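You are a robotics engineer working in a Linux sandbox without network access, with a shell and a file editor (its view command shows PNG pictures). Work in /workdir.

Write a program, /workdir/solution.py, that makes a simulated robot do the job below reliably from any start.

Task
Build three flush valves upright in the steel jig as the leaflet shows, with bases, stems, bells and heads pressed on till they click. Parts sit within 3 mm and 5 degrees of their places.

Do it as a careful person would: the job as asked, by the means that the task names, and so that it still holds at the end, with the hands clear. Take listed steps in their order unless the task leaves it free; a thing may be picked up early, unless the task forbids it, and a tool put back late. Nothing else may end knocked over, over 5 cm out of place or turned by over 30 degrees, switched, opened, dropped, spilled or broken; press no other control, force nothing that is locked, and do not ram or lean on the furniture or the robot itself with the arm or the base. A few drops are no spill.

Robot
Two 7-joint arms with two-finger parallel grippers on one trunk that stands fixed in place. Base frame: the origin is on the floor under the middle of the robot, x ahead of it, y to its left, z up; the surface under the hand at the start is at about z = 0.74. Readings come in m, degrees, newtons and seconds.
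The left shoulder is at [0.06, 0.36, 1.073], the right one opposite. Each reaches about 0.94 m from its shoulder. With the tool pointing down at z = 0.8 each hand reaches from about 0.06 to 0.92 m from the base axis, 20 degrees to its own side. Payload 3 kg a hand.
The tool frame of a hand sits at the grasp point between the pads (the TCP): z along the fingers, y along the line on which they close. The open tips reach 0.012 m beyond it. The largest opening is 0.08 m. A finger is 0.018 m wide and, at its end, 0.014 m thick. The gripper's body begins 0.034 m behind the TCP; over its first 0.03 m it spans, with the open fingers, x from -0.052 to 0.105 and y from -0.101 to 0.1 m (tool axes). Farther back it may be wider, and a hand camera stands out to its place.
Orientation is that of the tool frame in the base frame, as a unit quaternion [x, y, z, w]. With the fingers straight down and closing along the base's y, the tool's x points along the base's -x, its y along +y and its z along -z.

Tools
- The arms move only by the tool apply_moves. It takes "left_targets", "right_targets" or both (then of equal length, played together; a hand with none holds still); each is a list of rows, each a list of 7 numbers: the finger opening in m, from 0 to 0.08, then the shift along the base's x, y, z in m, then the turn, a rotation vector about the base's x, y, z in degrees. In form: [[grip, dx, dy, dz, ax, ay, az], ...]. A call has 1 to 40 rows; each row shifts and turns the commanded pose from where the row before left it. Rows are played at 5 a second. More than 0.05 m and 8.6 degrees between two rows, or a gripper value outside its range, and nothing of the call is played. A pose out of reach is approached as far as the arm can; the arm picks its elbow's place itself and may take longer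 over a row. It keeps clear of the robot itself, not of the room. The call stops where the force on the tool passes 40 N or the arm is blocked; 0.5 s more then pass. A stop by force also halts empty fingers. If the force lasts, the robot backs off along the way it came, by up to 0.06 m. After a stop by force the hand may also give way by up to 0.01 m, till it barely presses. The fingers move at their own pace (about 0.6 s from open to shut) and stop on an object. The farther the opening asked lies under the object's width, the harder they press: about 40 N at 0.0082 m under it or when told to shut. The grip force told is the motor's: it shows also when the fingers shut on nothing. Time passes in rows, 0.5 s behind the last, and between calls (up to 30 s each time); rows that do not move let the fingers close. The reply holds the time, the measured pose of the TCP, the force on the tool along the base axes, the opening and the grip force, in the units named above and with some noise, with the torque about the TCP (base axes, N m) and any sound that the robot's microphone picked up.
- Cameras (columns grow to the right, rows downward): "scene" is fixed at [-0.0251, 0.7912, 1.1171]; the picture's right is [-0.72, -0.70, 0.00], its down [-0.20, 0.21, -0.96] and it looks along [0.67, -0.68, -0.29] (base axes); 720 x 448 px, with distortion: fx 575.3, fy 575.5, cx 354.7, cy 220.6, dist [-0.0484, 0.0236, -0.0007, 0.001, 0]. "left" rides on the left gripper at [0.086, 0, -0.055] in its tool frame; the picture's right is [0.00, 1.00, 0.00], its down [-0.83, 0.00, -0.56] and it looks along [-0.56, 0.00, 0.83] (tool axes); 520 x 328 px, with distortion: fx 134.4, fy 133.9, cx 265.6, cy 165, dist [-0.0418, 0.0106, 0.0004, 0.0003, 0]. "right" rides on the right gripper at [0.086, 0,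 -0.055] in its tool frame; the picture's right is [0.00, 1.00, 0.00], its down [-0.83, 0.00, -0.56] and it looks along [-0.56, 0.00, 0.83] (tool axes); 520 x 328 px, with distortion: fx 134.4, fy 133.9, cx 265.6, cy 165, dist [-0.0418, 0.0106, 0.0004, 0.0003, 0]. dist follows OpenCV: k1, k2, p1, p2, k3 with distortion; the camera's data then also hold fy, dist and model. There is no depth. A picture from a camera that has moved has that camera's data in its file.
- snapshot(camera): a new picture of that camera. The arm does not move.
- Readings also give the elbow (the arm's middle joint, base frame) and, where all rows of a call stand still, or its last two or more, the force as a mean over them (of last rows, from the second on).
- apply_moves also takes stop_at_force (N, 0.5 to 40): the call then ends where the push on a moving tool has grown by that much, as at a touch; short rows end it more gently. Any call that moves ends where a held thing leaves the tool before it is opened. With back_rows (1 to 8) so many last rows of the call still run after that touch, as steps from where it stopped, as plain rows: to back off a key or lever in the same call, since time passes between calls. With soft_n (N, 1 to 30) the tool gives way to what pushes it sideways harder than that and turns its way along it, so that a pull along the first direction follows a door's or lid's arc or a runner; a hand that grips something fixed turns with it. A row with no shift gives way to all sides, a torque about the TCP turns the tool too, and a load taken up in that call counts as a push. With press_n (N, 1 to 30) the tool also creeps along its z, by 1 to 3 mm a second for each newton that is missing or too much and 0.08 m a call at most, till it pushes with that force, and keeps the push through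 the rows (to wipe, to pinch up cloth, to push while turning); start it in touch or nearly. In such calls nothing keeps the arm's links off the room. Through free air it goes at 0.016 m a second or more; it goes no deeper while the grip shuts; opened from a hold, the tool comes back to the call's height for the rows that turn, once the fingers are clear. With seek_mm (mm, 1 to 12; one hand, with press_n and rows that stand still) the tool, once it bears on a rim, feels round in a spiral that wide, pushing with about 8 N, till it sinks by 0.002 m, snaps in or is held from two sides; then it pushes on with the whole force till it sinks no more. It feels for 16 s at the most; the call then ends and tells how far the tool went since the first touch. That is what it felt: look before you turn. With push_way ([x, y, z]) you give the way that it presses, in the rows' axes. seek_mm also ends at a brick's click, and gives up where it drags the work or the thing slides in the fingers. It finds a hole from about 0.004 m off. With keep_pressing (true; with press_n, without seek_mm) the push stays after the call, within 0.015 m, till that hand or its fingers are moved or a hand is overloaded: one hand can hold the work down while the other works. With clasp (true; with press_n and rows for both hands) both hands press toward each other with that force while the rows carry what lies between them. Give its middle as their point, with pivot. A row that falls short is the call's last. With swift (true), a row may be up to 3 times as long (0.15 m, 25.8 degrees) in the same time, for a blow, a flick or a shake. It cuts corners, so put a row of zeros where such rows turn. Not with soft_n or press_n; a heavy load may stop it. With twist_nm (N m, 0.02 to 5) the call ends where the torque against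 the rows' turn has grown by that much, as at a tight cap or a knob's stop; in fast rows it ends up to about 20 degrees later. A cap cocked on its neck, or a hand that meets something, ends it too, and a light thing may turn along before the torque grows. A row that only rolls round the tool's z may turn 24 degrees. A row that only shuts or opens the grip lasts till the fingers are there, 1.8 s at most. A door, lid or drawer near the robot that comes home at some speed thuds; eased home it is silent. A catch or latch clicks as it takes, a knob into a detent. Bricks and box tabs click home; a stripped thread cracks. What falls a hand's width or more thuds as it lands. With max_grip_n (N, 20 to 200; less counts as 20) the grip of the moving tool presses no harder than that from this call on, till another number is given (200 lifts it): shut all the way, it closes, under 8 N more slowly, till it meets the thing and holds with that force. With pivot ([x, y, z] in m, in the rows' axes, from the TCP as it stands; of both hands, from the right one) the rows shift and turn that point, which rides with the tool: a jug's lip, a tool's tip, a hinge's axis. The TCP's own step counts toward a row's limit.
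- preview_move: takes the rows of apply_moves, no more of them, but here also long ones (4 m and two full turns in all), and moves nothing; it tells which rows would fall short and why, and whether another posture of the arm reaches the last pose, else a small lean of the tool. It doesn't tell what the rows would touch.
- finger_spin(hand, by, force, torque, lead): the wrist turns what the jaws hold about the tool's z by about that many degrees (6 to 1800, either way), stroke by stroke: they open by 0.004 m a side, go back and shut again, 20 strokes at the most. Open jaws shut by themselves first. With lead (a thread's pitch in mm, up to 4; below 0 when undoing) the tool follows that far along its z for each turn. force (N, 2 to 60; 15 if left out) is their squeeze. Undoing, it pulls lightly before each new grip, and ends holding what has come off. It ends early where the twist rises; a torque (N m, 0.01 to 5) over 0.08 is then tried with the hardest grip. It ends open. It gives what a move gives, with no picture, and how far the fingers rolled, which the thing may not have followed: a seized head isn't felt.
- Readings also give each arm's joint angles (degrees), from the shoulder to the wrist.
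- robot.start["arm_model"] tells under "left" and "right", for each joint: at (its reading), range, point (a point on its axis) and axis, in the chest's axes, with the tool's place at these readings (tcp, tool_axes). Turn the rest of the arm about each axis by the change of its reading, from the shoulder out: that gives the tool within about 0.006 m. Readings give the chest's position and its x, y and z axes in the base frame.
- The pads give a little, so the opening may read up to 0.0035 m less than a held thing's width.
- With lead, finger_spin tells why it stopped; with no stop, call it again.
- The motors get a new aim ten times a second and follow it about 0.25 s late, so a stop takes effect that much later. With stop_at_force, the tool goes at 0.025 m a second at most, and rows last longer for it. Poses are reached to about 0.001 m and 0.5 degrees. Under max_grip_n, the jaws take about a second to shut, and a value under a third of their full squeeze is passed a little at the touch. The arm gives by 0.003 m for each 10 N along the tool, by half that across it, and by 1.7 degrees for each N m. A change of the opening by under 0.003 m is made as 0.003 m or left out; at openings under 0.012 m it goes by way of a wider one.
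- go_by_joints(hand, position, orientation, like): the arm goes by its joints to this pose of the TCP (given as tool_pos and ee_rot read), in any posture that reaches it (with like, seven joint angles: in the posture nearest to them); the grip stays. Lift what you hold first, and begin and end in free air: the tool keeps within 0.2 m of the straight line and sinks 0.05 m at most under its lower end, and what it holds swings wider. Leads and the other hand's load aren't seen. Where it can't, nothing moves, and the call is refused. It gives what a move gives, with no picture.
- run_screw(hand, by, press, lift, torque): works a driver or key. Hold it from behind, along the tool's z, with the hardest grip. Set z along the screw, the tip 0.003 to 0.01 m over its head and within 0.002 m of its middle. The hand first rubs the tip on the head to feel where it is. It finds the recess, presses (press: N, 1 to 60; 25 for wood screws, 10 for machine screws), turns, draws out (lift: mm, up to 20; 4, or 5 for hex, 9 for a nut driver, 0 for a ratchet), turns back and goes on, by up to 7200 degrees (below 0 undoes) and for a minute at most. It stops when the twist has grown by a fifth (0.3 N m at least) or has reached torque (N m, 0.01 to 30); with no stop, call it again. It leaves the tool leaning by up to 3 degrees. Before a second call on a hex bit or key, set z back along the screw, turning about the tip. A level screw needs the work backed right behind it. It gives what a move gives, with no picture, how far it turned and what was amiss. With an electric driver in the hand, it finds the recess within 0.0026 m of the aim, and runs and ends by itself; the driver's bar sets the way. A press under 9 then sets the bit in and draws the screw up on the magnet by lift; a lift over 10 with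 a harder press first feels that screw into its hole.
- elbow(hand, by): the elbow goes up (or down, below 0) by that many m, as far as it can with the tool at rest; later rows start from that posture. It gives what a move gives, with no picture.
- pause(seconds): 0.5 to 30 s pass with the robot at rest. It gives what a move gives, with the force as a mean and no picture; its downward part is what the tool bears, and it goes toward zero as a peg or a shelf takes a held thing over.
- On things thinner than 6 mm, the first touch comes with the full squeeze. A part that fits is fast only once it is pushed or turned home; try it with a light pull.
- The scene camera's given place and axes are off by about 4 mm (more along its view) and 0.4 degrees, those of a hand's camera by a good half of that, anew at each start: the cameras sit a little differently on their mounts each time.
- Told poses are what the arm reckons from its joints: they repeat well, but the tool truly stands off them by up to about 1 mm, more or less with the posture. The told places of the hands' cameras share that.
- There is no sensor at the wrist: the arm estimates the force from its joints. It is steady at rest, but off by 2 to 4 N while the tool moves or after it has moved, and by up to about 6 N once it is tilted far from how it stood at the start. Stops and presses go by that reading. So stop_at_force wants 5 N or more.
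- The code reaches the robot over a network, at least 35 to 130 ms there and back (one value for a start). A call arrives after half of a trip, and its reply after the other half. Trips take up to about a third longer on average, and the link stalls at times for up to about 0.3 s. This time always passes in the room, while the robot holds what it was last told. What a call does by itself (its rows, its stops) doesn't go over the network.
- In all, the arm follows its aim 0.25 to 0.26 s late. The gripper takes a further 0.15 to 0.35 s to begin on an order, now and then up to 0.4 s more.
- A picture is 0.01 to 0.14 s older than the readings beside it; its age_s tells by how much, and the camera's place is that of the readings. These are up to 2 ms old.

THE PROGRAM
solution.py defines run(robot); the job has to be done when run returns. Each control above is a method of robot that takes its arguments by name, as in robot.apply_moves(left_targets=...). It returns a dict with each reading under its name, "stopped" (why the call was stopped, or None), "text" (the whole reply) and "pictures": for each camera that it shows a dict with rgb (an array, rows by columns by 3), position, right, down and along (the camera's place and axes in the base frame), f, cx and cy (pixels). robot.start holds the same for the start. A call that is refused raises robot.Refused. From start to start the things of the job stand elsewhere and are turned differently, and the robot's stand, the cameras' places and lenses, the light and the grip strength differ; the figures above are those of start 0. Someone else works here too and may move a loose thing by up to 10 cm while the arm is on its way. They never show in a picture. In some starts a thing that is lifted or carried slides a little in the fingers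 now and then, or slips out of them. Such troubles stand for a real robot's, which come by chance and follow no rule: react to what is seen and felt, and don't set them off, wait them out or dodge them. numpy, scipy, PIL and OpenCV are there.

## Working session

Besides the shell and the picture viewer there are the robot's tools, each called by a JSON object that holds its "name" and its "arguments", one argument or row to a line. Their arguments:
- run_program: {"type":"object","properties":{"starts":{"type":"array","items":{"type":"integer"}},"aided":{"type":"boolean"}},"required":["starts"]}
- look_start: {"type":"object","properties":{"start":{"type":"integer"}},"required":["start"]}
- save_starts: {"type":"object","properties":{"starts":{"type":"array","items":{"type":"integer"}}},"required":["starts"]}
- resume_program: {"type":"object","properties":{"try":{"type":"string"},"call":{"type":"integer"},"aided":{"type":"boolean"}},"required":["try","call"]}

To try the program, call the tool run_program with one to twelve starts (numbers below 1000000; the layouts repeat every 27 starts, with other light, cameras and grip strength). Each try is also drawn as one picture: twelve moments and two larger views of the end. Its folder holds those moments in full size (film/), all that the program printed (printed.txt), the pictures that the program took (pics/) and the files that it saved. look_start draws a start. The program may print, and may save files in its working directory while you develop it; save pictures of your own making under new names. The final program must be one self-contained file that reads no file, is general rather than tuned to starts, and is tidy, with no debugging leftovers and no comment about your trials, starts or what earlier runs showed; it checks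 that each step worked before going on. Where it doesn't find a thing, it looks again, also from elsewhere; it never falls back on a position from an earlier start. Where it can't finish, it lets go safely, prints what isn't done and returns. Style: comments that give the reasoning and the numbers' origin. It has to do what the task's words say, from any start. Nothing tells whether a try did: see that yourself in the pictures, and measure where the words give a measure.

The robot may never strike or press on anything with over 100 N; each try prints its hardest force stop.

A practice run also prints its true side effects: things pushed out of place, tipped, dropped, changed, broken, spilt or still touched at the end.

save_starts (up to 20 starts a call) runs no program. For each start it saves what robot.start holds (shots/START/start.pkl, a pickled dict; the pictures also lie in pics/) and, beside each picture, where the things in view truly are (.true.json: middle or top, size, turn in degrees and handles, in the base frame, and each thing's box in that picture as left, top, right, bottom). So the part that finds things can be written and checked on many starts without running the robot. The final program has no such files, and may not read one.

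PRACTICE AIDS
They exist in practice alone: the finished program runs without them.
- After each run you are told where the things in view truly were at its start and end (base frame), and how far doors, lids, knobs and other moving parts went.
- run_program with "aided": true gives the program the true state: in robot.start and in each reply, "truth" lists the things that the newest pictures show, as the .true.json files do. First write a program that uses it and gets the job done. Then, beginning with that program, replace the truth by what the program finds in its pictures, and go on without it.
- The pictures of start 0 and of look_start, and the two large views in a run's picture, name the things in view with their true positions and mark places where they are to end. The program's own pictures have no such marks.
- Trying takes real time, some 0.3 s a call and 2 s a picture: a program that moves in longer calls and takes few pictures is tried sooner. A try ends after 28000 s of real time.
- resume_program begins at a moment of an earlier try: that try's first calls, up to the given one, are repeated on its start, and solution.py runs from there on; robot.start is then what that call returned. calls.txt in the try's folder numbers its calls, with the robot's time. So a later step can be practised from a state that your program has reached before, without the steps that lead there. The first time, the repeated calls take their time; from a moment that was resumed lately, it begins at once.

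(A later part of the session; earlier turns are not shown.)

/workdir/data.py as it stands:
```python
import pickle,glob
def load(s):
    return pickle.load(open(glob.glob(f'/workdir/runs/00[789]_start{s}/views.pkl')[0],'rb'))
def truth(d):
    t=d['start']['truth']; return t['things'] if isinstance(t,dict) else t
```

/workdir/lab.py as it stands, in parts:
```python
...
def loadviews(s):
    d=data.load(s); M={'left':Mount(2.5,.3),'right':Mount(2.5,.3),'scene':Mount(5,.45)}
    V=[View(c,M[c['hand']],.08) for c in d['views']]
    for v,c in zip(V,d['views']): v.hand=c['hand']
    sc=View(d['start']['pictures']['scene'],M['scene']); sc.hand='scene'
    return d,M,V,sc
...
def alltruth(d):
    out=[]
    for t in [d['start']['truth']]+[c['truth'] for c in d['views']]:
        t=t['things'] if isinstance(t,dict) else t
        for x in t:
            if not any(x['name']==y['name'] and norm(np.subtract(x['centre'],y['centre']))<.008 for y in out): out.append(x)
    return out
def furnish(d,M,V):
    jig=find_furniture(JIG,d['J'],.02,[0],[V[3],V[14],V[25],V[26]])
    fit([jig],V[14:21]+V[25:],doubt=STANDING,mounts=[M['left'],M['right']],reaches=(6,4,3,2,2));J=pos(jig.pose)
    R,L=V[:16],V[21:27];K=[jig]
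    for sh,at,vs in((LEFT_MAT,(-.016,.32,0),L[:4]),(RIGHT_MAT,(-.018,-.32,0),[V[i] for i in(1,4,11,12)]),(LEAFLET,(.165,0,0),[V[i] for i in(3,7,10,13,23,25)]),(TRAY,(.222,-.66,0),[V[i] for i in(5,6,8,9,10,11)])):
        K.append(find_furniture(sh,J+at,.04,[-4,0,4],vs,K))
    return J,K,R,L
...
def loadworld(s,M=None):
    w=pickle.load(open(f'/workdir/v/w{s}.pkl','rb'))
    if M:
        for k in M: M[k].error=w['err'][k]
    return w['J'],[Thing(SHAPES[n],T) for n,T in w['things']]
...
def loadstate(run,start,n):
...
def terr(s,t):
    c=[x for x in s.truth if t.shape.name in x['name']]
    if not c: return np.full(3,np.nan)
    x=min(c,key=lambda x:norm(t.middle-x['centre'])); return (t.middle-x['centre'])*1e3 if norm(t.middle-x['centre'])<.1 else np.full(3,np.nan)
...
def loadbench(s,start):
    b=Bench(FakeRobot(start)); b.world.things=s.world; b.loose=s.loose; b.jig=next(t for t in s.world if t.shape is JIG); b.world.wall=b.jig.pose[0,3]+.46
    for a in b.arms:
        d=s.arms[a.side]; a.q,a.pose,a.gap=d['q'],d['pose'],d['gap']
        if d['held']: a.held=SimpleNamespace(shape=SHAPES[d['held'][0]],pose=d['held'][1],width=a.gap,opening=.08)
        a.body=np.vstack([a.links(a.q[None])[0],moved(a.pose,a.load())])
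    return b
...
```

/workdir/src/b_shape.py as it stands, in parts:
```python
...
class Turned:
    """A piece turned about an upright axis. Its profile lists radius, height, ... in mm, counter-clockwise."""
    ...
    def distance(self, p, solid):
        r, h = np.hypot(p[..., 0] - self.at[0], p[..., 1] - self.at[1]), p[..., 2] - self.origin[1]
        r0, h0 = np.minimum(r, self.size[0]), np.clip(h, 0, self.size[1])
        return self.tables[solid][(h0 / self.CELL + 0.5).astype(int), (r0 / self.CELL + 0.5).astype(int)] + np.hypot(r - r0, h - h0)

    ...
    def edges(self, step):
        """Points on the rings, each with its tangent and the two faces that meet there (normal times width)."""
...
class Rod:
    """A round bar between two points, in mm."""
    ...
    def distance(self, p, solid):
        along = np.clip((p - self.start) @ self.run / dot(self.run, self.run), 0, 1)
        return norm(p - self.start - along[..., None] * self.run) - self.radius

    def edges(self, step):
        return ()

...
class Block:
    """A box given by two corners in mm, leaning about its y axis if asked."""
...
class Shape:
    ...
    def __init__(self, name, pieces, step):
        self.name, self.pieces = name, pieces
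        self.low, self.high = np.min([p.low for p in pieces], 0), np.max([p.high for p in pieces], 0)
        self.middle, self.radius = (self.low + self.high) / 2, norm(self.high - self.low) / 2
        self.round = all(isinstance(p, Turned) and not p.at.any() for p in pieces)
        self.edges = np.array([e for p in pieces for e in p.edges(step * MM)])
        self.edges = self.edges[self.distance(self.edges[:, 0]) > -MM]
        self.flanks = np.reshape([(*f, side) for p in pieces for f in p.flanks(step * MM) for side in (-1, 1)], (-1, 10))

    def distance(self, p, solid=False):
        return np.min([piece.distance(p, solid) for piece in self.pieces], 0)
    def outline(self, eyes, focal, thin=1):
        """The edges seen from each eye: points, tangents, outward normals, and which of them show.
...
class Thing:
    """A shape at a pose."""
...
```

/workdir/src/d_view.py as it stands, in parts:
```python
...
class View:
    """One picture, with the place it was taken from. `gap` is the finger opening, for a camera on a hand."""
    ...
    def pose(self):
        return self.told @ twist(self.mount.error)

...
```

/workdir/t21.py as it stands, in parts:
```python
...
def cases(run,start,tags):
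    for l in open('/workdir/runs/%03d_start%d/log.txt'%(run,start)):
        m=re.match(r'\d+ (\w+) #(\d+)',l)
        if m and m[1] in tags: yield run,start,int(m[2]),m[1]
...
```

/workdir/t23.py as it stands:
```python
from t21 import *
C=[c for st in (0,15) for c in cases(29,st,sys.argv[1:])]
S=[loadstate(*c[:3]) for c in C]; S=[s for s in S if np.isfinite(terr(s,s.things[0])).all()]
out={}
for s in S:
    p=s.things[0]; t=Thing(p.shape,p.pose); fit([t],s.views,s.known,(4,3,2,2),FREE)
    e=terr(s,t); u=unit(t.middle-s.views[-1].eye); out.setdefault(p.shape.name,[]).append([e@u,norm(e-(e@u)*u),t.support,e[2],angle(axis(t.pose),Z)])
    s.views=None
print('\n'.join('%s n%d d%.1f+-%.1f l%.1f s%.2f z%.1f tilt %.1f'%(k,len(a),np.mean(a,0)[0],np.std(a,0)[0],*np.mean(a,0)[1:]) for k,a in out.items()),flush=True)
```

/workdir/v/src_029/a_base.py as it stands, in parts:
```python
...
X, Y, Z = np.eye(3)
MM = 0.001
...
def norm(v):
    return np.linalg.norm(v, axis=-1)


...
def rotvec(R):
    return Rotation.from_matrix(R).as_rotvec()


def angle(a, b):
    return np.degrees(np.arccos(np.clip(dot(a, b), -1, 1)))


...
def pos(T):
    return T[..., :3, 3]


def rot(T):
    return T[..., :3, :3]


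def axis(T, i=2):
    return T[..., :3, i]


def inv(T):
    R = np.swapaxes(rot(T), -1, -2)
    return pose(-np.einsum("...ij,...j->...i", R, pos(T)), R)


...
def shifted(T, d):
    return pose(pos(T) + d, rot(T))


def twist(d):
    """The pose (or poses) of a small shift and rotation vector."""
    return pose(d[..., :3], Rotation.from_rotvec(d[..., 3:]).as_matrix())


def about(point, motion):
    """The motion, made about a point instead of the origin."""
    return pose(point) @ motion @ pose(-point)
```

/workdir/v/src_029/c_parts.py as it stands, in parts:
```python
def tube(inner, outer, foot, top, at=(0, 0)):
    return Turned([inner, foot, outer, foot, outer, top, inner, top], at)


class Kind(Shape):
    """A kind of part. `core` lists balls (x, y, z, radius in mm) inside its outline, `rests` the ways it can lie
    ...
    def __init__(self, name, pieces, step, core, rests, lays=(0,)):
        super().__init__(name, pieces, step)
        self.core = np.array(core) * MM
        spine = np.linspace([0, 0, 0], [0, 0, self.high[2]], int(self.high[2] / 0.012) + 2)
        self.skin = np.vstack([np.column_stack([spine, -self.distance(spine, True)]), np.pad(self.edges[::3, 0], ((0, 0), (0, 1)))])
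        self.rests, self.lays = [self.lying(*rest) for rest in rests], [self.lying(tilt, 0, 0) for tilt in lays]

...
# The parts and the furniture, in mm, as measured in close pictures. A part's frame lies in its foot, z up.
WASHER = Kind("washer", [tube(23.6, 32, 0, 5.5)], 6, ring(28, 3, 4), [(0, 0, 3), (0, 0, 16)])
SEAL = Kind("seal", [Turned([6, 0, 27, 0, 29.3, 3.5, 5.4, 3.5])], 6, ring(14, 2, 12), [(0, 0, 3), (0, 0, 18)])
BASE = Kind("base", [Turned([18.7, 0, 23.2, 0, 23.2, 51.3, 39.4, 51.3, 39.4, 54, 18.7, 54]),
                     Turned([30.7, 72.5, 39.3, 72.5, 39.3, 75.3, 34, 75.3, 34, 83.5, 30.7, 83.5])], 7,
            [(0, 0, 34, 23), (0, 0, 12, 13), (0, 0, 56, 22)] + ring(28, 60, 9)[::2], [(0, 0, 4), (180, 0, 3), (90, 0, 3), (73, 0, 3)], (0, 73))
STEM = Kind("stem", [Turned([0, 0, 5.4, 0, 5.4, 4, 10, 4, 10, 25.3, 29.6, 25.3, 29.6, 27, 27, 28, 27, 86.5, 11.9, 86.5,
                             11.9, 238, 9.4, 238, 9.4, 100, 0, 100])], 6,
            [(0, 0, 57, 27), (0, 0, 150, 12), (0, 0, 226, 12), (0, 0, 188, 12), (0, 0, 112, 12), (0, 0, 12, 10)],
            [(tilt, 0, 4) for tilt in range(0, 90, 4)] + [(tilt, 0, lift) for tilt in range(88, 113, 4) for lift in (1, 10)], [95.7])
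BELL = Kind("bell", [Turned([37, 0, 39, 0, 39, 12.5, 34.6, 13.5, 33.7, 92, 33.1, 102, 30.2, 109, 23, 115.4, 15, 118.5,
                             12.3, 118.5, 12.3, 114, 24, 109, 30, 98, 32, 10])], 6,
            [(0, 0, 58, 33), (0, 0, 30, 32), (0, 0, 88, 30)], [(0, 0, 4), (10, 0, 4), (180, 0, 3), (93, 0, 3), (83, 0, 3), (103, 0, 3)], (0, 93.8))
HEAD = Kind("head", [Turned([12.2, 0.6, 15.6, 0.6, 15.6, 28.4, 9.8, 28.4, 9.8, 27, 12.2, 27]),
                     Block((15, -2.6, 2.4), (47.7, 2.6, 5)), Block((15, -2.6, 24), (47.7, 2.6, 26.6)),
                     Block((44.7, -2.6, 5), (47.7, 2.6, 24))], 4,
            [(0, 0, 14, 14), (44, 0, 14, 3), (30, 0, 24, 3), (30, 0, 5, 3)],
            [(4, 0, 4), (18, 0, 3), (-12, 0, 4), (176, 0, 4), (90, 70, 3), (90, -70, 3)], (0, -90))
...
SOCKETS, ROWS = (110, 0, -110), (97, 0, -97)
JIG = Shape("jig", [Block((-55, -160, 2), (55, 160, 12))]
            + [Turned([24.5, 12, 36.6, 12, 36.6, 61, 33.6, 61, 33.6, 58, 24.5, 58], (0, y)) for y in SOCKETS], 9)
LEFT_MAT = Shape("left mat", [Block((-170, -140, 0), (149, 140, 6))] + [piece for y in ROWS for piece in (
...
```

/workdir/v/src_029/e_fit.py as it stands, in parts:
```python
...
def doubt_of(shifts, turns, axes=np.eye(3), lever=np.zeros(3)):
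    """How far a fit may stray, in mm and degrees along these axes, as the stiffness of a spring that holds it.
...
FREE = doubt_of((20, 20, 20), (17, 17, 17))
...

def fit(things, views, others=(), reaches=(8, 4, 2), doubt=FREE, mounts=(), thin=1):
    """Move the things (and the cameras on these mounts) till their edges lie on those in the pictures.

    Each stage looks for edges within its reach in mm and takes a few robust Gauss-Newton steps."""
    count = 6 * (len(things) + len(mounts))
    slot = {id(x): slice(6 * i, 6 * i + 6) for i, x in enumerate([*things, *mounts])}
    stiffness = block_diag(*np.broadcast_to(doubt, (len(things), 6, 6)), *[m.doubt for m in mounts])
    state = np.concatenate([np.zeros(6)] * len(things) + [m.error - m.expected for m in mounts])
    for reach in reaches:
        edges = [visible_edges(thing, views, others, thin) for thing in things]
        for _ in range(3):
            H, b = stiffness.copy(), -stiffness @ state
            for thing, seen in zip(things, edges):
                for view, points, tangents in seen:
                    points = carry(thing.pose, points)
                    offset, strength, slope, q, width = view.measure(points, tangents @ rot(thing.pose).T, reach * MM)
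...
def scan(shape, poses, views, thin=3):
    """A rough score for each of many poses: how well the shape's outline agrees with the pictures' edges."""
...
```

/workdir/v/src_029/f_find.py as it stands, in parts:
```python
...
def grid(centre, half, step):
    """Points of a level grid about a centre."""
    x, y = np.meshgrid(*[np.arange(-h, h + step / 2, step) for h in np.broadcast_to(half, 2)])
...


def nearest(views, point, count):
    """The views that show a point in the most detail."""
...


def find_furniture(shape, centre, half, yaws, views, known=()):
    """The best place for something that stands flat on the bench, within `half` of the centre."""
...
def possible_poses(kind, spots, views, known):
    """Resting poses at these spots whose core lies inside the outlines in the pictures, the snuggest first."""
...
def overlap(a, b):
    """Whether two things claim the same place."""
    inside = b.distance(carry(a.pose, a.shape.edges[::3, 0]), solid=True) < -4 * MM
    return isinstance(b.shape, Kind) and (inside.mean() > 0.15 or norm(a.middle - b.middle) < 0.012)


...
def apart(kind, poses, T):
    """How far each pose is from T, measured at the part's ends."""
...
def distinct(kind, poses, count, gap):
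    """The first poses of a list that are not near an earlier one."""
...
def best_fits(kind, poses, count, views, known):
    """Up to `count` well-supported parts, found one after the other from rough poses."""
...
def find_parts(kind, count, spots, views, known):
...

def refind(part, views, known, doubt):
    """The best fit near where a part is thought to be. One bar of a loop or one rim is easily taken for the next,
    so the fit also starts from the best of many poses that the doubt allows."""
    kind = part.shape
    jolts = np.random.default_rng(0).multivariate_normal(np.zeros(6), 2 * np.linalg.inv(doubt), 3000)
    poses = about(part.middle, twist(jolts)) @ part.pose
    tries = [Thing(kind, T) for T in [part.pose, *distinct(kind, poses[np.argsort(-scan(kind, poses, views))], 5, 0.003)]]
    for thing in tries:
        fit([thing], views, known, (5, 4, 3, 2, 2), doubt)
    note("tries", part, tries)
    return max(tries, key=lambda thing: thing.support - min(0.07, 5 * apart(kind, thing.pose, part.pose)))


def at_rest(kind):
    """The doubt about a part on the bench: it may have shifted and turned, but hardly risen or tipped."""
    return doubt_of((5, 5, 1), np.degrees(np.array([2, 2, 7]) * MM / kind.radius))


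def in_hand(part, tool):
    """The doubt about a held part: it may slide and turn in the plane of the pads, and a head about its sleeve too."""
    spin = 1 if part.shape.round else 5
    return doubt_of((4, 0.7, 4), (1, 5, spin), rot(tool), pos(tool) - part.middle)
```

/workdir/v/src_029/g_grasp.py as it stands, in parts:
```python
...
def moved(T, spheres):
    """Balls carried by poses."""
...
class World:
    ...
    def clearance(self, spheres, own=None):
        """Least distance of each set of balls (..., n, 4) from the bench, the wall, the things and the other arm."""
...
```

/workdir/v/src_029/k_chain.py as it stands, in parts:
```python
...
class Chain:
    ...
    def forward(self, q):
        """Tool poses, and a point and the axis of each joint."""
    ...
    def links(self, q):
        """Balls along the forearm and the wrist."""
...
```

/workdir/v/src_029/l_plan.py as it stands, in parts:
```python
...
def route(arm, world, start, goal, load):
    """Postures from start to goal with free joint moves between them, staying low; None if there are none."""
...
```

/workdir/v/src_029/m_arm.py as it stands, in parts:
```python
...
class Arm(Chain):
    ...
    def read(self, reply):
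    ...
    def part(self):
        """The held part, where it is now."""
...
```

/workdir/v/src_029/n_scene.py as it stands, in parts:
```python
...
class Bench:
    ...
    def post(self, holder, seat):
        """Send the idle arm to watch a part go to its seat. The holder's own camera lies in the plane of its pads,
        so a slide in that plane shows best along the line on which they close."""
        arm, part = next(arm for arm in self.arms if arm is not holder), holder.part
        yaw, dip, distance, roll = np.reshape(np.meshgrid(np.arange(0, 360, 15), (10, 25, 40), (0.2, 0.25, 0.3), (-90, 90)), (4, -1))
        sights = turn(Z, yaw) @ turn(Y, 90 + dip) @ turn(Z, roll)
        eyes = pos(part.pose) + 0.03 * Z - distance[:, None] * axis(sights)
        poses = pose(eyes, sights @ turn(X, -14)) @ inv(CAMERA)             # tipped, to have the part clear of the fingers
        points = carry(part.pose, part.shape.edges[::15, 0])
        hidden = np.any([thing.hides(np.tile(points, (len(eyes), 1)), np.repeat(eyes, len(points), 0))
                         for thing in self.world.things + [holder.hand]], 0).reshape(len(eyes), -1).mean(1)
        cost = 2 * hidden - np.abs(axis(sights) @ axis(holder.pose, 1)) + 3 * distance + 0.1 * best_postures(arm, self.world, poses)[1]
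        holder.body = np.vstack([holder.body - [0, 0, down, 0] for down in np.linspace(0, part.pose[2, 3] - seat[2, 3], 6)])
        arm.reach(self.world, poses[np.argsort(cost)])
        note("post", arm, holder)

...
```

View /workdir/v/a.png

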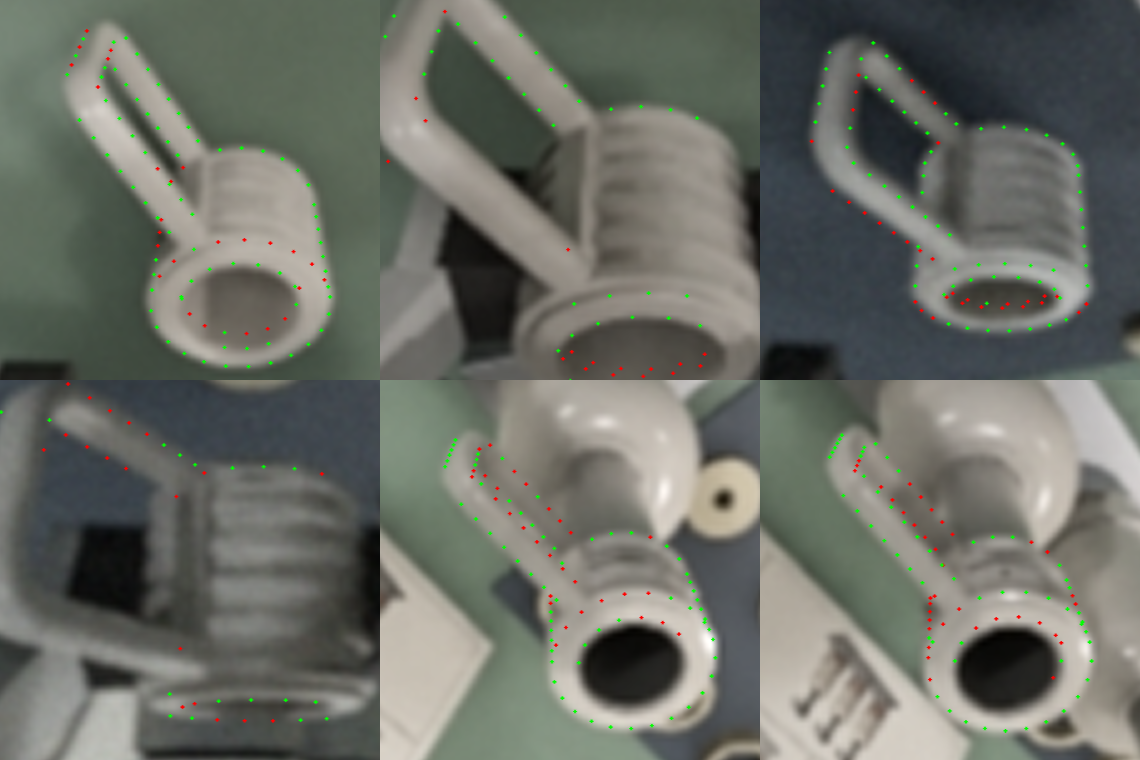

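```bash
cd /workdir && python - <<'EOF'
s=open('src/b_shape.py').read()
s=s.replace("for side in (-1, 1)], (-1, 10))\n","for side in (-1, 1)], (-1, 10))\n        self.dots = self.outline(Y[None], 1)[0][0]          # points all over its surface\n")
open('src/b_shape.py','w').write(s)
s=open('src/c_parts.py').read()
s=s.replace("self.edges[::3, 0]","self.dots[::3]").replace("self.edges[:, 0]","self.dots")
s=s.replace("tube(23.6, 32, 0, 5.5)","tube(24, 32.2, 0.3, 5.7)").replace("Turned([6, 0, 27, 0, 29.3, 3.5, 5.4, 3.5])","Turned([6.3, 0.4, 28.2, 0.4, 28.8, 3.5, 6, 3.5])")
s=s.replace("[18.7, 0, 23.2, 0, 23.2, 51.3, 39.4, 51.3, 39.4, 54, 18.7, 54]","[19.5, 0, 23.2, 0, 23.2, 51.2, 39, 51.2, 39, 54, 19.5, 54]")
s=s.replace("[30.7, 72.5, 39.3, 72.5, 39.3, 75.3, 34, 75.3, 34, 83.5, 30.7, 83.5]","[30.9, 71.5, 39.1, 71.5, 39.1, 75.2, 34.2, 75.2, 34.2, 83.1, 30.9, 83.1]")
s=s.replace('''[0, 0, 5.4, 0, 5.4, 4, 10, 4, 10, 25.3, 29.6, 25.3, 29.6, 27, 27, 28, 27, 86.5, 11.9, 86.5,
                             11.9, 238, 9.4, 238, 9.4, 100, 0, 100]''','''[0, 0, 4.8, 0, 4.8, 4.8, 9.9, 4.8, 9.9, 26.3, 29.5, 26.3, 29.5, 28, 26.6, 29.6, 26.6, 87, 11.8, 87,
                             11.8, 238, 9.5, 238, 9.5, 100, 0, 100]''')
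s=s.replace('''[37, 0, 39, 0, 39, 12.5, 34.6, 13.5, 33.7, 92, 33.1, 102, 30.2, 109, 23, 115.4, 15, 118.5,
                             12.3, 118.5, 12.3, 114, 24, 109, 30, 98, 32, 10]''','''[37.3, 0, 38.7, 0, 38.7, 12.6, 34.4, 14.3, 33.4, 92, 33, 102, 30.2, 109, 23, 115.1, 15, 118.6,
                             12.5, 118.6, 12.5, 114, 24, 109, 30, 98, 32, 10]''')
a=s.index('HEAD = Kind('); b=s.index("            [(0, 0, 14, 14)")
s=s[:a]+'''HEAD = Kind("head", [Turned([12.3, 1.5, 15.2, 1.5, 15.2, 28.5, 10.3, 28.5, 10.3, 27.3, 12.3, 27.3]), Rod((16, 0, 4.3), (46.1, 0, 4.3), 2.35),
                     Rod((46.1, 0, 4.3), (46.1, 0, 26.2), 2.35), Rod((46.1, 0, 26.2), (16, 0, 26.2), 2.35)], 4,
'''+s[b:]
s=s.replace("(44, 0, 14, 3), (30, 0, 24, 3), (30, 0, 5, 3)","(45, 0, 15, 3), (30, 0, 25, 3), (30, 0, 5, 3)")
s=s.replace("Block((-55, -160, 2), (55, 160, 12))","Block((-54.3, -159.4, 0), (54.3, 159.4, 12))").replace("[24.5, 12, 36.6, 12, 36.6, 61, 33.6, 61, 33.6, 58, 24.5, 58]","[25, 12, 36.7, 12, 36.7, 60.2, 34.4, 60.2, 34.4, 57.8, 25, 57.8]")
open('src/c_parts.py','w').write(s)
s=open('src/f_find.py').read(); s=s.replace("a.shape.edges[::3, 0]","a.shape.dots[::3]"); open('src/f_find.py','w').write(s)
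s=open('src/n_scene.py').read(); s=s.replace("part.shape.edges[::15, 0]","part.shape.dots[::19]"); open('src/n_scene.py','w').write(s)
EOF
export OMP_NUM_THREADS=1 OPENBLAS_NUM_THREADS=1; python t23.py seen; echo; python t23.py held; echo; python t23.py inspect
cat > t25.py <<'EOF'
from lab import *
s=loadstate(29,0,'trouble0863.pkl'); b=loadbench(s,0); L,R=b.arms; w=b.world
print(np.degrees(L.q),pos(L.pose),axis(L.pose),np.degrees(L.home),R.held)
load=L.load()
line=np.linspace(L.q,L.home,21)
for nm,ww in (('all',w),):
    print(np.round(w.clearance(moved(L.forward(line)[0],load),L)*1e3)); print(np.round(w.clearance(L.links(line),L)*1e3))
for t in w.things+[R]:
    B=np.vstack([moved(L.pose,load),L.links(L.q[None])[0]]); d=(t.distance(B[:,:3],1)-B[:,3]).min()
    if d<.06: print(getattr(t,'shape',None) and t.shape.name,d)
print(np.degrees(L.low),np.degrees(L.high))
print(route(L,w,L.q,L.home,load))
EOF
python t25.py
```

```text
washer n33 d-1.5+-2.6 l1.5 s0.72 z0.9 tilt 2.1
base n12 d-0.5+-0.4 l1.6 s0.74 z0.0 tilt 0.2
seal n12 d-0.3+-0.3 l1.8 s0.78 z-0.3 tilt 0.9
stem n28 d0.2+-2.2 l1.1 s0.69 z0.8 tilt 48.0
bell n6 d-0.8+-0.2 l1.4 s0.75 z1.0 tilt 0.2
head n4 d-1.5+-1.0 l1.1 s0.74 z1.6 tilt 1.2

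washer n18 d-0.2+-0.9 l1.2 s0.75 z-0.5 tilt 1.1
base n18 d-0.5+-0.8 l1.5 s0.61 z-0.3 tilt 0.5
seal n18 d-1.8+-1.0 l1.6 s0.66 z0.5 tilt 1.2
stem n21 d-0.5+-1.2 l1.4 s0.64 z0.6 tilt 28.2
bell n6 d-0.6+-0.5 l1.1 s0.59 z0.5 tilt 0.4
head n6 d-2.3+-1.6 l1.3 s0.61 z1.9 tilt 1.5

washer n19 d1.7+-0.8 l1.2 s0.72 z-1.3 tilt 0.7
seal n6 d1.3+-0.5 l1.0 s0.73 z-1.0 tilt 1.7
[  29.4   37.1   36.9  126.2 -123.2   91.5  -30.1] [ 0.4574 -0.0987  0.8911] [ 0.9965 -0.0014 -0.0834] [-44.5788 -37.5098  -2.1619 140.6314  -1.3587  76.8673 -45.9809] None
[ 40.  40.  25.   4.  -8. -35. -24.  10.  38.  40.  40.  40.  40.  40.  40.  40.  40.  40.  40.  40.  40.]
[25. 40. 40. 40. 40. 40. 40. 22. 23. 40. 40. 40. 40. 40. 40. 40. 40. 40. 40. 40. 35.]
robot 0.024679492154178487
[-164.  -99. -164.   27. -164.  -33. -209.] [164.  99. 164. 174. 164. 179. 119.]
None
```

```bash
cd /workdir && python - <<'EOF'
s=open('src/e_fit.py').read()
s=s.replace('''def fit(things, views, others=(), reaches=(8, 4, 2), doubt=FREE, mounts=(), thin=1):
    """Move the things (and the cameras on these mounts) till their edges lie on those in the pictures.

    Each stage looks for edges within its reach in mm and takes a few robust Gauss-Newton steps."""
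''','''def fit(things, views, others=(), reaches=(8, 4, 2), doubt=FREE, mounts=(), thin=1, strayed=np.zeros(6)):
    """Move the things (and the cameras on these mounts) till their edges lie on those in the pictures.

    Each stage looks for edges within its reach in mm and takes a few robust Gauss-Newton steps.
    `strayed` is how far the things begin from where they are expected."""
''').replace("np.concatenate([np.zeros(6)] * len(things) +","np.concatenate([strayed] * len(things) +")
open('src/e_fit.py','w').write(s)
s=open('src/f_find.py').read()
a=s.index('def refind(')
s=s[:a]+'''def refind(part, views, known, doubt):
    """The best fit near where a part is thought to be.

    Mostly it has not moved, so the first try is held close. But one bar of a loop or one rim is easily taken for the
    next, so more tries start from the best of many poses that the doubt allows; they must be clearly better to win."""
    kind = part.shape
    jolts = np.random.default_rng(0).multivariate_normal(np.zeros(6), 2 * np.linalg.inv(doubt), 3000)
    jolts[:, 3:] -= kind.round * np.outer(jolts[:, 3:] @ axis(part.pose), axis(part.pose))
    poses = about(part.middle, twist(jolts)) @ part.pose
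    tries = [Thing(kind, T) for T in [part.pose, part.pose, *distinct(kind, poses[np.argsort(-scan(kind, poses, views))], 4, 0.003)]]
    for thing in tries:
        strayed = np.r_[thing.middle - part.middle, rotvec(rot(thing.pose) @ rot(part.pose).T)]
        fit([thing], views, known, (5, 4, 3, 2, 2), doubt * (16 if thing is tries[0] else 1), strayed=strayed)
    best = max(tries, key=lambda thing: thing.support - 0.05 * (thing is not tries[0]) - min(0.04, 4 * apart(kind, thing.pose, part.pose)))
    note("tries", best, tries)
    return best


def level(part):
    """A round part that rests nearly upright stands on its flat foot, which is surer than any fit of its tilt."""
    if part.shape.round and angle(axis(part.pose), Z) < (5 if part.shape in (WASHER, SEAL) else 3):
        part.pose = pose(part.middle - part.shape.middle)
    return part


def at_rest(part):
    """The doubt about a part on the bench: it may have shifted and turned, but hardly risen or tipped."""
    tip = 0.2 if part.pose[2, 2] == 1 else 2
    return doubt_of((5, 5, 1.5), np.degrees(np.array([tip, tip, 7]) * MM / part.shape.radius))


def in_hand(part, tool):
    """The doubt about a held part: it may slide and turn in the plane of the pads, and a head about its sleeve too."""
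    spin = 1 if part.shape.round else 5
    return doubt_of((4, 1, 4), (1.5, 5, spin), rot(tool), pos(tool) - part.middle)
'''
open('src/f_find.py','w').write(s)
EOF
cat > t26.py <<'EOF'
from t21 import *
def note(*a):
    global last; last=a
import lab; lab.note=note
tag=sys.argv[1]; runs=[tuple(map(int,a.split(':'))) for a in sys.argv[2:] if ':' in a] or [(29,0),(29,15)]
out={}
for c in [c for r in runs for c in cases(*r,(tag,))]:
    s=loadstate(*c[:3]); p=Thing(s.things[0].shape,s.prior); e0=terr(s,p); eo=terr(s,s.things[0])
    if not np.isfinite(e0).all(): continue
    if tag=='seen':
        if norm(e0)>4: p.pose=shifted(p.pose,-e0*MM*.8); e0=terr(s,p)
        level(p); t=refind(p,s.views,s.known,at_rest(p))
    else: t=refind(p,s.views,s.known,in_hand(p,s.holder['pose']))
    e=terr(s,t); tries=last[2]; k=tries.index(t)
    out.setdefault(p.shape.name,[]).append([norm(e0),norm(eo),norm(e),k>0])
    if k or norm(e)>3: print(c[1:3],p.shape.name,len(s.views),'prior',np.round(e0,1),'now',np.round(e,1),k,' '.join('%.2f@%.1f'%(x.support,norm(terr(s,x))) for x in tries))
for k,a in out.items(): print(k,len(a),np.mean(a,0).round(2),np.max(a,0).round(1))
EOF
export OMP_NUM_THREADS=1 OPENBLAS_NUM_THREADS=1; python t26.py seen > /tmp/a & python t26.py held > /tmp/b; wait; cat /tmp/a /tmp/b
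```

```text
(0, 46) washer 1 prior [ 2.2  0.4 -1. ] now [-0.4  0.9 -0.8] 1 0.51@2.1 0.66@1.3 0.66@1.3 0.66@1.3 0.66@1.3 0.66@1.3
(0, 49) base 1 prior [ 0.2 -0.1  2. ] now [0.6 2.4 0.8] 3 0.68@2.9 0.73@2.6 0.73@2.6 0.73@2.6 0.73@2.6 0.73@2.6
(0, 50) base 2 prior [ 0.2 -0.1  2. ] now [0.7 2.4 0.5] 3 0.71@3.0 0.77@2.5 0.77@2.5 0.77@2.5 0.77@2.5 0.77@2.5
(0, 54) base 1 prior [0.1 0.8 1.5] now [1.2 2.4 1.4] 0 0.68@3.1 0.72@2.8 0.72@2.8 0.72@2.8 0.72@2.8 0.72@2.8
(0, 55) base 2 prior [0.1 0.8 1.5] now [1.4 2.5 1.2] 0 0.71@3.1 0.73@2.7 0.73@2.7 0.73@2.7 0.73@2.7 0.73@2.7
(15, 65) stem 1 prior [ 0.3  0.1 -1.1] now [-0.6  2.9 -0.4] 3 0.54@1.3 0.60@2.9 0.60@2.9 0.60@2.9 0.60@2.9 0.60@2.9
(15, 67) stem 1 prior [-0.7  0.6 -1.3] now [-0.6  3.7 -0.5] 5 0.55@1.7 0.64@3.8 0.64@3.8 0.64@3.8 0.64@3.8 0.64@3.7
(15, 70) stem 2 prior [-1.2  1.  -2. ] now [-0.8  3.2 -0.6] 2 0.57@2.4 0.64@3.4 0.64@3.4 0.64@3.4 0.64@3.4 0.64@3.4
(15, 71) stem 3 prior [-1.2  1.  -2. ] now [-0.8  4.2  0.6] 2 0.57@2.5 0.65@2.8 0.67@4.3 0.67@4.3 0.67@4.3 0.65@2.7
(15, 74) stem 1 prior [-0.1  1.6 -0.3] now [-0.2  2.   0.8] 1 0.65@1.7 0.72@2.2 0.72@2.2 0.72@2.2 0.72@2.2 0.72@2.2
(15, 75) stem 2 prior [-0.1  1.6 -0.3] now [-0.2  2.4  1.1] 3 0.66@1.8 0.73@2.6 0.73@2.7 0.73@2.7 0.73@2.7 0.73@2.7
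(15, 76) stem 3 prior [-0.1  1.6 -0.3] now [-0.2  2.6  1.4] 3 0.66@1.8 0.76@3.0 0.76@3.0 0.76@3.0 0.76@3.0 0.76@3.0
(15, 86) stem 1 prior [-0.2 -0.2  0.8] now [-0.8 -0.6  1.5] 3 0.47@1.0 0.59@1.8 0.59@1.8 0.59@1.8 0.59@1.8 0.52@2.0
(15, 87) stem 2 prior [-0.2 -0.2  0.8] now [-0.6 -0.9  2.1] 3 0.53@0.9 0.56@1.2 0.65@2.4 0.65@2.4 0.56@1.2 0.56@1.2
(15, 91) stem 1 prior [-2.1 -0.4  1.3] now [-0.6  1.6  0.6] 4 0.58@1.6 0.69@1.8 0.69@1.8 0.69@1.8 0.69@1.8 0.69@1.8
(15, 104) bell 2 prior [-0.2  1.2  1.5] now [-0.3  1.7  0.8] 2 0.70@2.2 0.77@1.9 0.77@1.9 0.77@1.9 0.77@1.9 0.77@1.9
(15, 105) bell 3 prior [-0.2  1.2  1.5] now [-0.3  1.7  0.9] 4 0.73@2.2 0.80@2.0 0.80@2.0 0.80@2.0 0.80@2.0 0.80@2.0
(15, 111) bell 3 prior [-0.1  0.1  2.2] now [0.1 0.4 1.2] 2 0.70@1.9 0.77@1.3 0.77@1.3 0.77@1.3 0.77@1.3 0.77@1.3
washer 33 [1.74 2.1  1.87 0.03] [2.5 4.1 2.9 1. ]
base 12 [1.56 2.07 2.16 0.17] [2.  3.5 3.1 1. ]
seal 12 [1.09 2.37 1.89 0.  ] [1.5 3.3 2.8 0. ]
stem 28 [1.51 3.66 1.69 0.36] [2.5 9.8 4.3 1. ]
bell 6 [2.03 2.33 1.93 0.5 ] [2.2 4.2 2.2 1. ]
head 4 [1.82 1.98 1.96 0.  ] [1.9 2.3 2.1 0. ]
(0, 3) washer 1 prior [0.5 0.5 1.1] now [ 1.2  0.8 -0.3] 5 0.67@1.1 0.78@1.5 0.78@1.5 0.78@1.5 0.78@1.5 0.78@1.5
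(0, 4) washer 1 prior [1.4 1.4 0.8] now [ 1.6  1.5 -0.3] 1 0.72@2.3 0.78@2.2 0.78@2.2 0.78@2.2 0.78@2.2 0.78@2.2
(0, 30) washer 1 prior [-0.2  1.2 -0.7] now [ 1.   1.2 -0.4] 5 0.59@1.2 0.79@1.6 0.79@1.6 0.80@1.6 0.79@1.6 0.80@1.6
(0, 31) washer 1 prior [2.1 0.2 0.4] now [ 2.1  1.  -0.3] 4 0.69@2.5 0.76@2.4 0.76@2.4 0.76@2.4 0.76@2.4 0.76@2.4
(0, 36) washer 1 prior [ 0.3  1.7 -0.2] now [ 0.8  1.8 -0.3] 4 0.75@2.0 0.82@2.0 0.82@2.1 0.82@2.0 0.82@2.0 0.82@2.0
(0, 51) base 1 prior [-0.2  1.4 -0.8] now [ 0.9  2.  -0.5] 1 0.51@1.5 0.62@2.3 0.38@2.2 0.43@3.3 0.62@2.3 0.43@3.2
(0, 57) base 1 prior [ 2.5  0.2 -0.4] now [2.3 1.1 0.1] 5 0.54@2.5 0.60@2.5 0.60@2.5 0.60@2.5 0.29@3.1 0.60@2.5
(0, 61) base 1 prior [-1.3  2.1  0.8] now [0.6 1.9 0.2] 3 0.49@2.0 0.62@2.0 0.62@2.0 0.62@2.0 0.62@2.0 0.62@2.0
(0, 73) seal 1 prior [3.3 3.9 2.2] now [3.3 3.9 2. ] 0 0.65@5.5 0.65@5.0 0.65@5.0 0.65@5.0 0.65@5.0 0.65@5.0
(0, 74) seal 1 prior [3.4 3.9 0.5] now [3.3 3.6 1. ] 0 0.66@5.0 0.66@4.7 0.66@4.7 0.66@4.7 0.66@4.7 0.66@4.7
(0, 78) seal 1 prior [ 0.1  1.5 -0.6] now [ 1.   1.6 -0.5] 4 0.47@1.6 0.59@1.9 0.59@1.9 0.59@1.9 0.59@1.9 0.59@1.9
(0, 79) seal 1 prior [-2.2  4.   1.8] now [-2.1  3.9  1.8] 0 0.66@4.8 0.69@4.1 0.69@4.1 0.69@4.1 0.69@4.1 0.69@4.1
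(0, 80) seal 1 prior [-1.   3.9  1.4] now [-0.9  3.7  1.6] 0 0.66@4.2 0.66@3.6 0.66@3.6 0.66@3.6 0.66@3.6 0.66@3.6
(0, 90) stem 1 prior [ 1.4 -1.   0.1] now [-1.8 -0.5  2.2] 5 0.47@1.9 0.57@3.6 0.71@2.9 0.71@2.9 0.71@2.9 0.71@2.9
(0, 91) stem 2 prior [-2.3  0.1 -3.2] now [ 0.8  0.1 -1.5] 1 0.56@2.7 0.67@1.7 0.66@1.8 0.66@1.8 0.66@2.1 0.66@1.2
(0, 96) stem 1 prior [ 1.  -0.2  0.2] now [0.  0.  1.2] 3 0.61@0.5 0.69@1.2 0.69@1.2 0.69@1.2 0.69@1.2 0.69@1.2
(0, 97) stem 2 prior [ 3.1 -3.4 -0.8] now [-0.8  1.1  1.4] 5 0.25@4.5 0.40@0.9 0.64@2.0 0.64@1.9 0.64@2.0 0.64@1.9
(15, 9) washer 1 prior [ 0.1  0.3 -0.2] now [-0.1  0.4 -0.3] 3 0.72@0.5 0.78@0.5 0.78@0.5 0.78@0.5 0.78@0.5 0.78@0.5
(15, 34) base 1 prior [-1.5 -1.  -0.1] now [ 0.3 -0.5 -0.6] 1 0.55@1.4 0.65@0.8 0.65@0.8 0.39@2.0 0.32@7.1 0.34@15.7
(15, 50) seal 1 prior [0.2 4.9 2.4] now [0.2 4.8 2.4] 0 0.59@5.4 0.61@4.9 0.61@4.9 0.61@4.9 0.61@4.9 0.61@4.9
(15, 51) seal 1 prior [-1.3  5.   1.8] now [-1.3  4.7  2.2] 0 0.63@5.3 0.65@4.5 0.65@4.5 0.65@4.5 0.65@4.5 0.65@4.5
(15, 62) seal 1 prior [0.4 3.5 1.5] now [0.3 3.3 1.6] 0 0.61@3.7 0.63@3.4 0.63@3.4 0.63@3.4 0.63@3.4 0.63@3.4
(15, 63) seal 1 prior [-0.7 -1.6 -2.8] now [-0.7 -1.7 -2.5] 0 0.57@3.1 0.59@2.1 0.61@2.1 0.61@2.1 0.61@2.1 0.61@2.1
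(15, 77) stem 1 prior [0.8 4.3 0.7] now [-0.   2.1  1.3] 4 0.53@4.2 0.69@2.8 0.53@4.1 0.70@2.8 0.70@2.5 0.70@2.8
(15, 78) stem 2 prior [-0.9  3.6  1.3] now [-0.7  1.4  0.9] 5 0.64@2.9 0.70@1.8 0.70@1.8 0.70@1.8 0.70@1.8 0.70@1.8
(15, 84) stem 2 prior [ 0.4 -1.3  2.7] now [0.1 1.2 1.8] 1 0.57@2.3 0.67@2.1 0.67@2.1 0.67@2.1 0.55@4.6 0.67@2.1
(15, 94) stem 1 prior [0.1 0.7 0.1] now [-0.5  1.  -1.3] 2 0.49@0.8 0.55@1.1 0.58@1.7 0.55@1.1 0.58@1.6 0.58@1.7
(15, 106) bell 1 prior [-0.8 -0.7  0.9] now [-1.   0.7  0.1] 1 0.30@1.5 0.52@1.2 0.17@8.6 0.19@11.7 0.30@1.9 0.29@2.1
(15, 108) bell 1 prior [-1.2 -0.5  2.9] now [-1.2 -0.5  3. ] 0 0.39@3.3 0.43@2.1 0.30@6.7 0.16@10.4 0.29@6.0 0.35@7.9
(15, 124) head 1 prior [0.  1.5 1.9] now [-0.8 -0.6  1.8] 1 0.46@2.2 0.60@2.1 0.50@4.5 0.59@1.1 0.52@3.7 0.58@1.1
washer 18 [1.43 1.58 1.52 0.33] [2.9 2.5 2.7 1. ]
base 18 [1.84 1.85 1.66 0.22] [2.8 3.  2.7 1. ]
seal 18 [3.08 3.65 3.03 0.06] [5.5 5.9 5.5 1. ]
stem 21 [2.43 2.11 1.9  0.38] [4.7 3.6 2.9 1. ]
bell 6 [1.94 2.34 1.85 0.17] [3.2 3.7 3.3 1. ]
head 6 [1.52 1.63 1.35 0.17] [2.4 2.2 2.1 1. ]
```

```bash
cd /workdir && cat > t27.py <<'EOF'
from lab import *
for st in map(int,sys.argv[1:]):
    t0=time.time(); d,M,V,sc=loadviews(st); _,ref=loadworld(st); s=SimpleNamespace(truth=alltruth(d))
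    first=[View(d['start']['pictures'][h],M[h],.08) for h in('left','right')]+[sc]
    j0=find_furniture(JIG,(.64,-.04),.2,[0],first)
    J,K,R,L=furnish(d,M,V); out=[]
    for side,views,kinds in(('l',L,(BASE,SEAL,WASHER)),('r',R,(BELL,STEM,HEAD))):
        sp=grid(J+[.1,.35 if side=='l' else -.35,0],.45,.007); x,y,_=(sp-J).T; sp=sp[(x>-.24)&(x<.46)&(abs(y)<.8)]
        for kind in kinds:
            f=find_parts(kind,3,sp,views,K); K+=f
            dd=[min(apart(kind,t.pose,r.pose) for r in ref if r.shape is kind)*1e3 for t in f]
            out.append('%s %d %.2f%s'%(kind.name[:3],len(f),min(t.support for t in f),' OFF%d'%max(dd) if max(dd)>5 else ''))
    print(st,'jig0 %.2f/%d'%(j0.support,norm(pos(j0.pose)-J)*1e3),'F',' '.join('%.2f'%t.support for t in K[:5]),'|',' '.join(out),'%ds'%(time.time()-t0),flush=True)
EOF
export OMP_NUM_THREADS=1 OPENBLAS_NUM_THREADS=1; python t27.py $(seq 0 13) > /tmp/a 2>&1 & python t27.py $(seq 14 26) > /tmp/b 2>&1; wait; cat /tmp/a /tmp/b
```

```text
0 jig0 0.50/5 F 0.68 0.36 0.48 0.59 0.44 | bas 3 0.71 sea 3 0.86 was 3 0.71 bel 3 0.55 ste 3 0.56 hea 3 0.61 39s
1 jig0 0.45/1 F 0.71 0.42 0.58 0.67 0.42 | bas 3 0.70 sea 3 0.87 was 3 0.68 bel 3 0.74 ste 3 0.59 hea 3 0.76 31s
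2 jig0 0.53/0 F 0.64 0.38 0.51 0.61 0.40 | bas 3 0.61 sea 3 0.86 OFF5 was 3 0.57 OFF5 bel 3 0.77 ste 3 0.45 hea 3 0.75 35s
3 jig0 0.60/2 F 0.73 0.42 0.56 0.68 0.43 | bas 3 0.70 sea 3 0.87 was 3 0.70 bel 3 0.80 ste 3 0.50 OFF9 hea 3 0.78 33s
4 jig0 0.50/5 F 0.70 0.47 0.53 0.71 0.35 | bas 3 0.72 sea 3 0.87 was 3 0.70 bel 3 0.68 ste 3 0.58 hea 3 0.67 34s
5 jig0 0.53/2 F 0.68 0.42 0.43 0.70 0.37 | bas 3 0.66 sea 3 0.87 was 3 0.68 bel 3 0.70 ste 3 0.51 hea 3 0.70 32s
6 jig0 0.49/1 F 0.72 0.32 0.31 0.70 0.38 | bas 3 0.74 sea 3 0.90 was 3 0.74 bel 3 0.74 ste 3 0.59 hea 3 0.73 31s
7 jig0 0.58/2 F 0.73 0.45 0.55 0.71 0.40 | bas 3 0.72 sea 3 0.88 was 3 0.71 bel 3 0.72 ste 3 0.64 hea 3 0.75 29s
8 jig0 0.59/1 F 0.70 0.45 0.43 0.60 0.39 | bas 3 0.72 sea 3 0.90 was 3 0.72 bel 3 0.78 ste 3 0.53 hea 3 0.76 36s
9 jig0 0.61/2 F 0.74 0.45 0.49 0.72 0.44 | bas 3 0.71 sea 3 0.89 was 3 0.72 bel 3 0.78 ste 3 0.61 hea 3 0.77 30s
10 jig0 0.45/1 F 0.76 0.46 0.60 0.74 0.43 | bas 3 0.71 sea 3 0.86 was 3 0.71 bel 3 0.81 ste 3 0.68 hea 3 0.80 30s
11 jig0 0.40/5 F 0.70 0.37 0.52 0.68 0.42 | bas 3 0.74 sea 3 0.87 was 3 0.71 bel 3 0.80 ste 3 0.57 hea 3 0.74 31s
12 jig0 0.47/0 F 0.69 0.39 0.53 0.67 0.41 | bas 3 0.66 sea 3 0.77 was 3 0.64 bel 3 0.70 ste 3 0.54 hea 2 0.67 36s
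13 jig0 0.36/4 F 0.64 0.27 0.58 0.62 0.43 | bas 3 0.51 OFF6 sea 3 0.81 was 3 0.49 OFF18 bel 3 0.82 ste 3 0.65 hea 3 0.78 31s
14 jig0 0.43/10 F 0.66 0.39 0.53 0.70 0.37 | bas 3 0.65 sea 3 0.82 was 3 0.67 bel 3 0.77 ste 3 0.52 hea 3 0.69 34s
15 jig0 0.53/2 F 0.68 0.42 0.47 0.67 0.31 | bas 3 0.69 sea 3 0.89 was 3 0.72 bel 3 0.72 ste 3 0.41 OFF5 hea 3 0.70 36s
16 jig0 0.39/4 F 0.74 0.37 0.46 0.69 0.43 | bas 3 0.74 sea 3 0.87 was 3 0.70 bel 3 0.75 ste 3 0.64 hea 3 0.79 31s
17 jig0 0.56/6 F 0.74 0.47 0.42 0.66 0.42 | bas 3 0.68 sea 3 0.81 was 3 0.65 bel 3 0.76 ste 3 0.68 hea 3 0.78 30s
18 jig0 0.47/1 F 0.66 0.41 0.41 0.66 0.38 | bas 3 0.68 sea 3 0.84 was 3 0.67 bel 3 0.75 ste 3 0.58 hea 2 0.74 38s
19 jig0 0.47/1 F 0.70 0.30 0.54 0.66 0.43 | bas 3 0.62 sea 3 0.87 was 3 0.65 bel 3 0.76 ste 3 0.65 hea 3 0.70 28s
20 jig0 0.49/1 F 0.69 0.36 0.59 0.66 0.40 | bas 3 0.66 sea 3 0.77 was 3 0.62 bel 3 0.77 ste 3 0.63 hea 2 0.80 33s
21 jig0 0.55/2 F 0.73 0.45 0.43 0.69 0.39 | bas 3 0.73 sea 3 0.89 was 3 0.73 bel 3 0.79 ste 3 0.49 hea 3 0.76 31s
22 jig0 0.39/3 F 0.67 0.36 0.43 0.69 0.37 | bas 3 0.69 sea 3 0.82 was 3 0.68 bel 3 0.76 ste 3 0.61 hea 3 0.73 31s
23 jig0 0.47/3 F 0.71 0.44 0.49 0.68 0.39 | bas 3 0.70 sea 3 0.88 was 3 0.72 bel 3 0.76 ste 3 0.54 hea 2 0.76 38s
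24 jig0 0.68/2 F 0.67 0.32 0.49 0.64 0.41 | bas 3 0.62 sea 3 0.77 was 3 0.60 bel 3 0.73 ste 3 0.65 hea 3 0.72 30s
25 jig0 0.42/0 F 0.63 0.31 0.52 0.69 0.38 | bas 3 0.67 sea 3 0.85 was 3 0.64 bel 3 0.76 ste 3 0.46 hea 3 0.67 32s
26 jig0 0.50/0 F 0.75 0.48 0.60 0.70 0.41 | bas 3 0.61 sea 3 0.88 was 3 0.70 bel 3 0.79 ste 3 0.52 hea 2 0.78 36s
```

```bash
cd /workdir && cat > t28.py <<'EOF'
from lab import *
for st in map(int,sys.argv[1:]):
    d,M,V,sc=loadviews(st); J,ref=loadworld(st,M); views=V[:16]; K=[t for t in ref if t.shape is not HEAD]
    sp=grid(J+[.1,-.35,0],.45,.007); x,y,_=(sp-J).T; sp=sp[(x>-.24)&(x<.46)&(abs(y)<.8)]
    P=possible_poses(HEAD,sp,views,K); sc_=scan(HEAD,P[:15000],views,5); rank=np.argsort(np.argsort(-sc_))
    f=best_fits(HEAD,P[:15000],3,views,K)
    for r in ref:
        if r.shape is HEAD:
            a=apart(HEAD,P,r.pose); near=np.flatnonzero(a<.009); t=Thing(HEAD,r.pose); fit([t],nearest(views,t.middle,8),K,(3,2))
            print(st,len(P),(r.middle-J).round(3),'tilt %d'%angle(axis(r.pose),Z),'near',near[:3],'min %.1f'%(a.min()*1e3),'rank',np.sort(rank[near[near<15000]])[:3],'sup %.2f'%t.support,'found',any(norm(x.middle-r.middle)<.005 for x in f),[overlap(t,o) for o in K].count(True))
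EOF
export OMP_NUM_THREADS=1 OPENBLAS_NUM_THREADS=1; python t28.py 12 18 20 > /tmp/a 2>&1 & python t28.py 23 26 > /tmp/b 2>&1; wait; cat /tmp/a /tmp/b
```

```text
12 37106 [-0.118 -0.343  0.021] tilt 0 near [ 89  93 353] min 5.6 rank [ 0 11 22] sup 0.82 found True 0
12 37106 [-0.128 -0.473  0.021] tilt 0 near [9715] min 3.7 rank [46] sup 0.78 found False 0
12 37106 [-0.178 -0.269  0.022] tilt 1 near [ 25  65 264] min 6.5 rank [ 4 23 45] sup 0.76 found True 0
18 37020 [-0.113 -0.075  0.015] tilt 1 near [  9  31 191] min 6.5 rank [ 0  4 18] sup 0.76 found True 0
18 37020 [-0.135 -0.548  0.014] tilt 1 near [249 300 845] min 6.2 rank [11 37 57] sup 0.74 found False 0
18 37020 [-0.187 -0.211  0.019] tilt 7 near [ 89 305 318] min 7.1 rank [1 2 3] sup 0.74 found True 0
20 37140 [-0.071 -0.22   0.021] tilt 0 near [ 23 198 297] min 5.7 rank [ 5 11 15] sup 0.82 found True 0
20 37140 [-0.128 -0.326  0.021] tilt 0 near [ 64 102 185] min 5.7 rank [1 3 4] sup 0.83 found True 0
20 37140 [-0.154 -0.441  0.021] tilt 0 near [  4  96 111] min 5.9 rank [23 29 30] sup 0.81 found True 0
23 37096 [-0.132 -0.326  0.021] tilt 0 near [132 395 531] min 5.0 rank [ 0 13 32] sup 0.78 found True 0
23 37096 [-0.189 -0.35   0.022] tilt 0 near [ 23  97 311] min 6.2 rank [16 19 31] sup 0.77 found True 0
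23 37096 [-0.142 -0.064  0.015] tilt 1 near [ 3 56 90] min 5.8 rank [ 4 10 14] sup 0.76 found True 0
26 37138 [-0.152 -0.224  0.021] tilt 0 near [ 26  73 113] min 5.3 rank [1 3 8] sup 0.84 found True 0
26 37138 [-0.131 -0.326  0.021] tilt 0 near [  5   7 158] min 5.6 rank [ 0 12 17] sup 0.80 found True 0
26 37138 [-0.14  -0.491  0.016] tilt 0 near [ 51  65 224] min 5.6 rank [22 26 44] sup 0.82 found True 0
```

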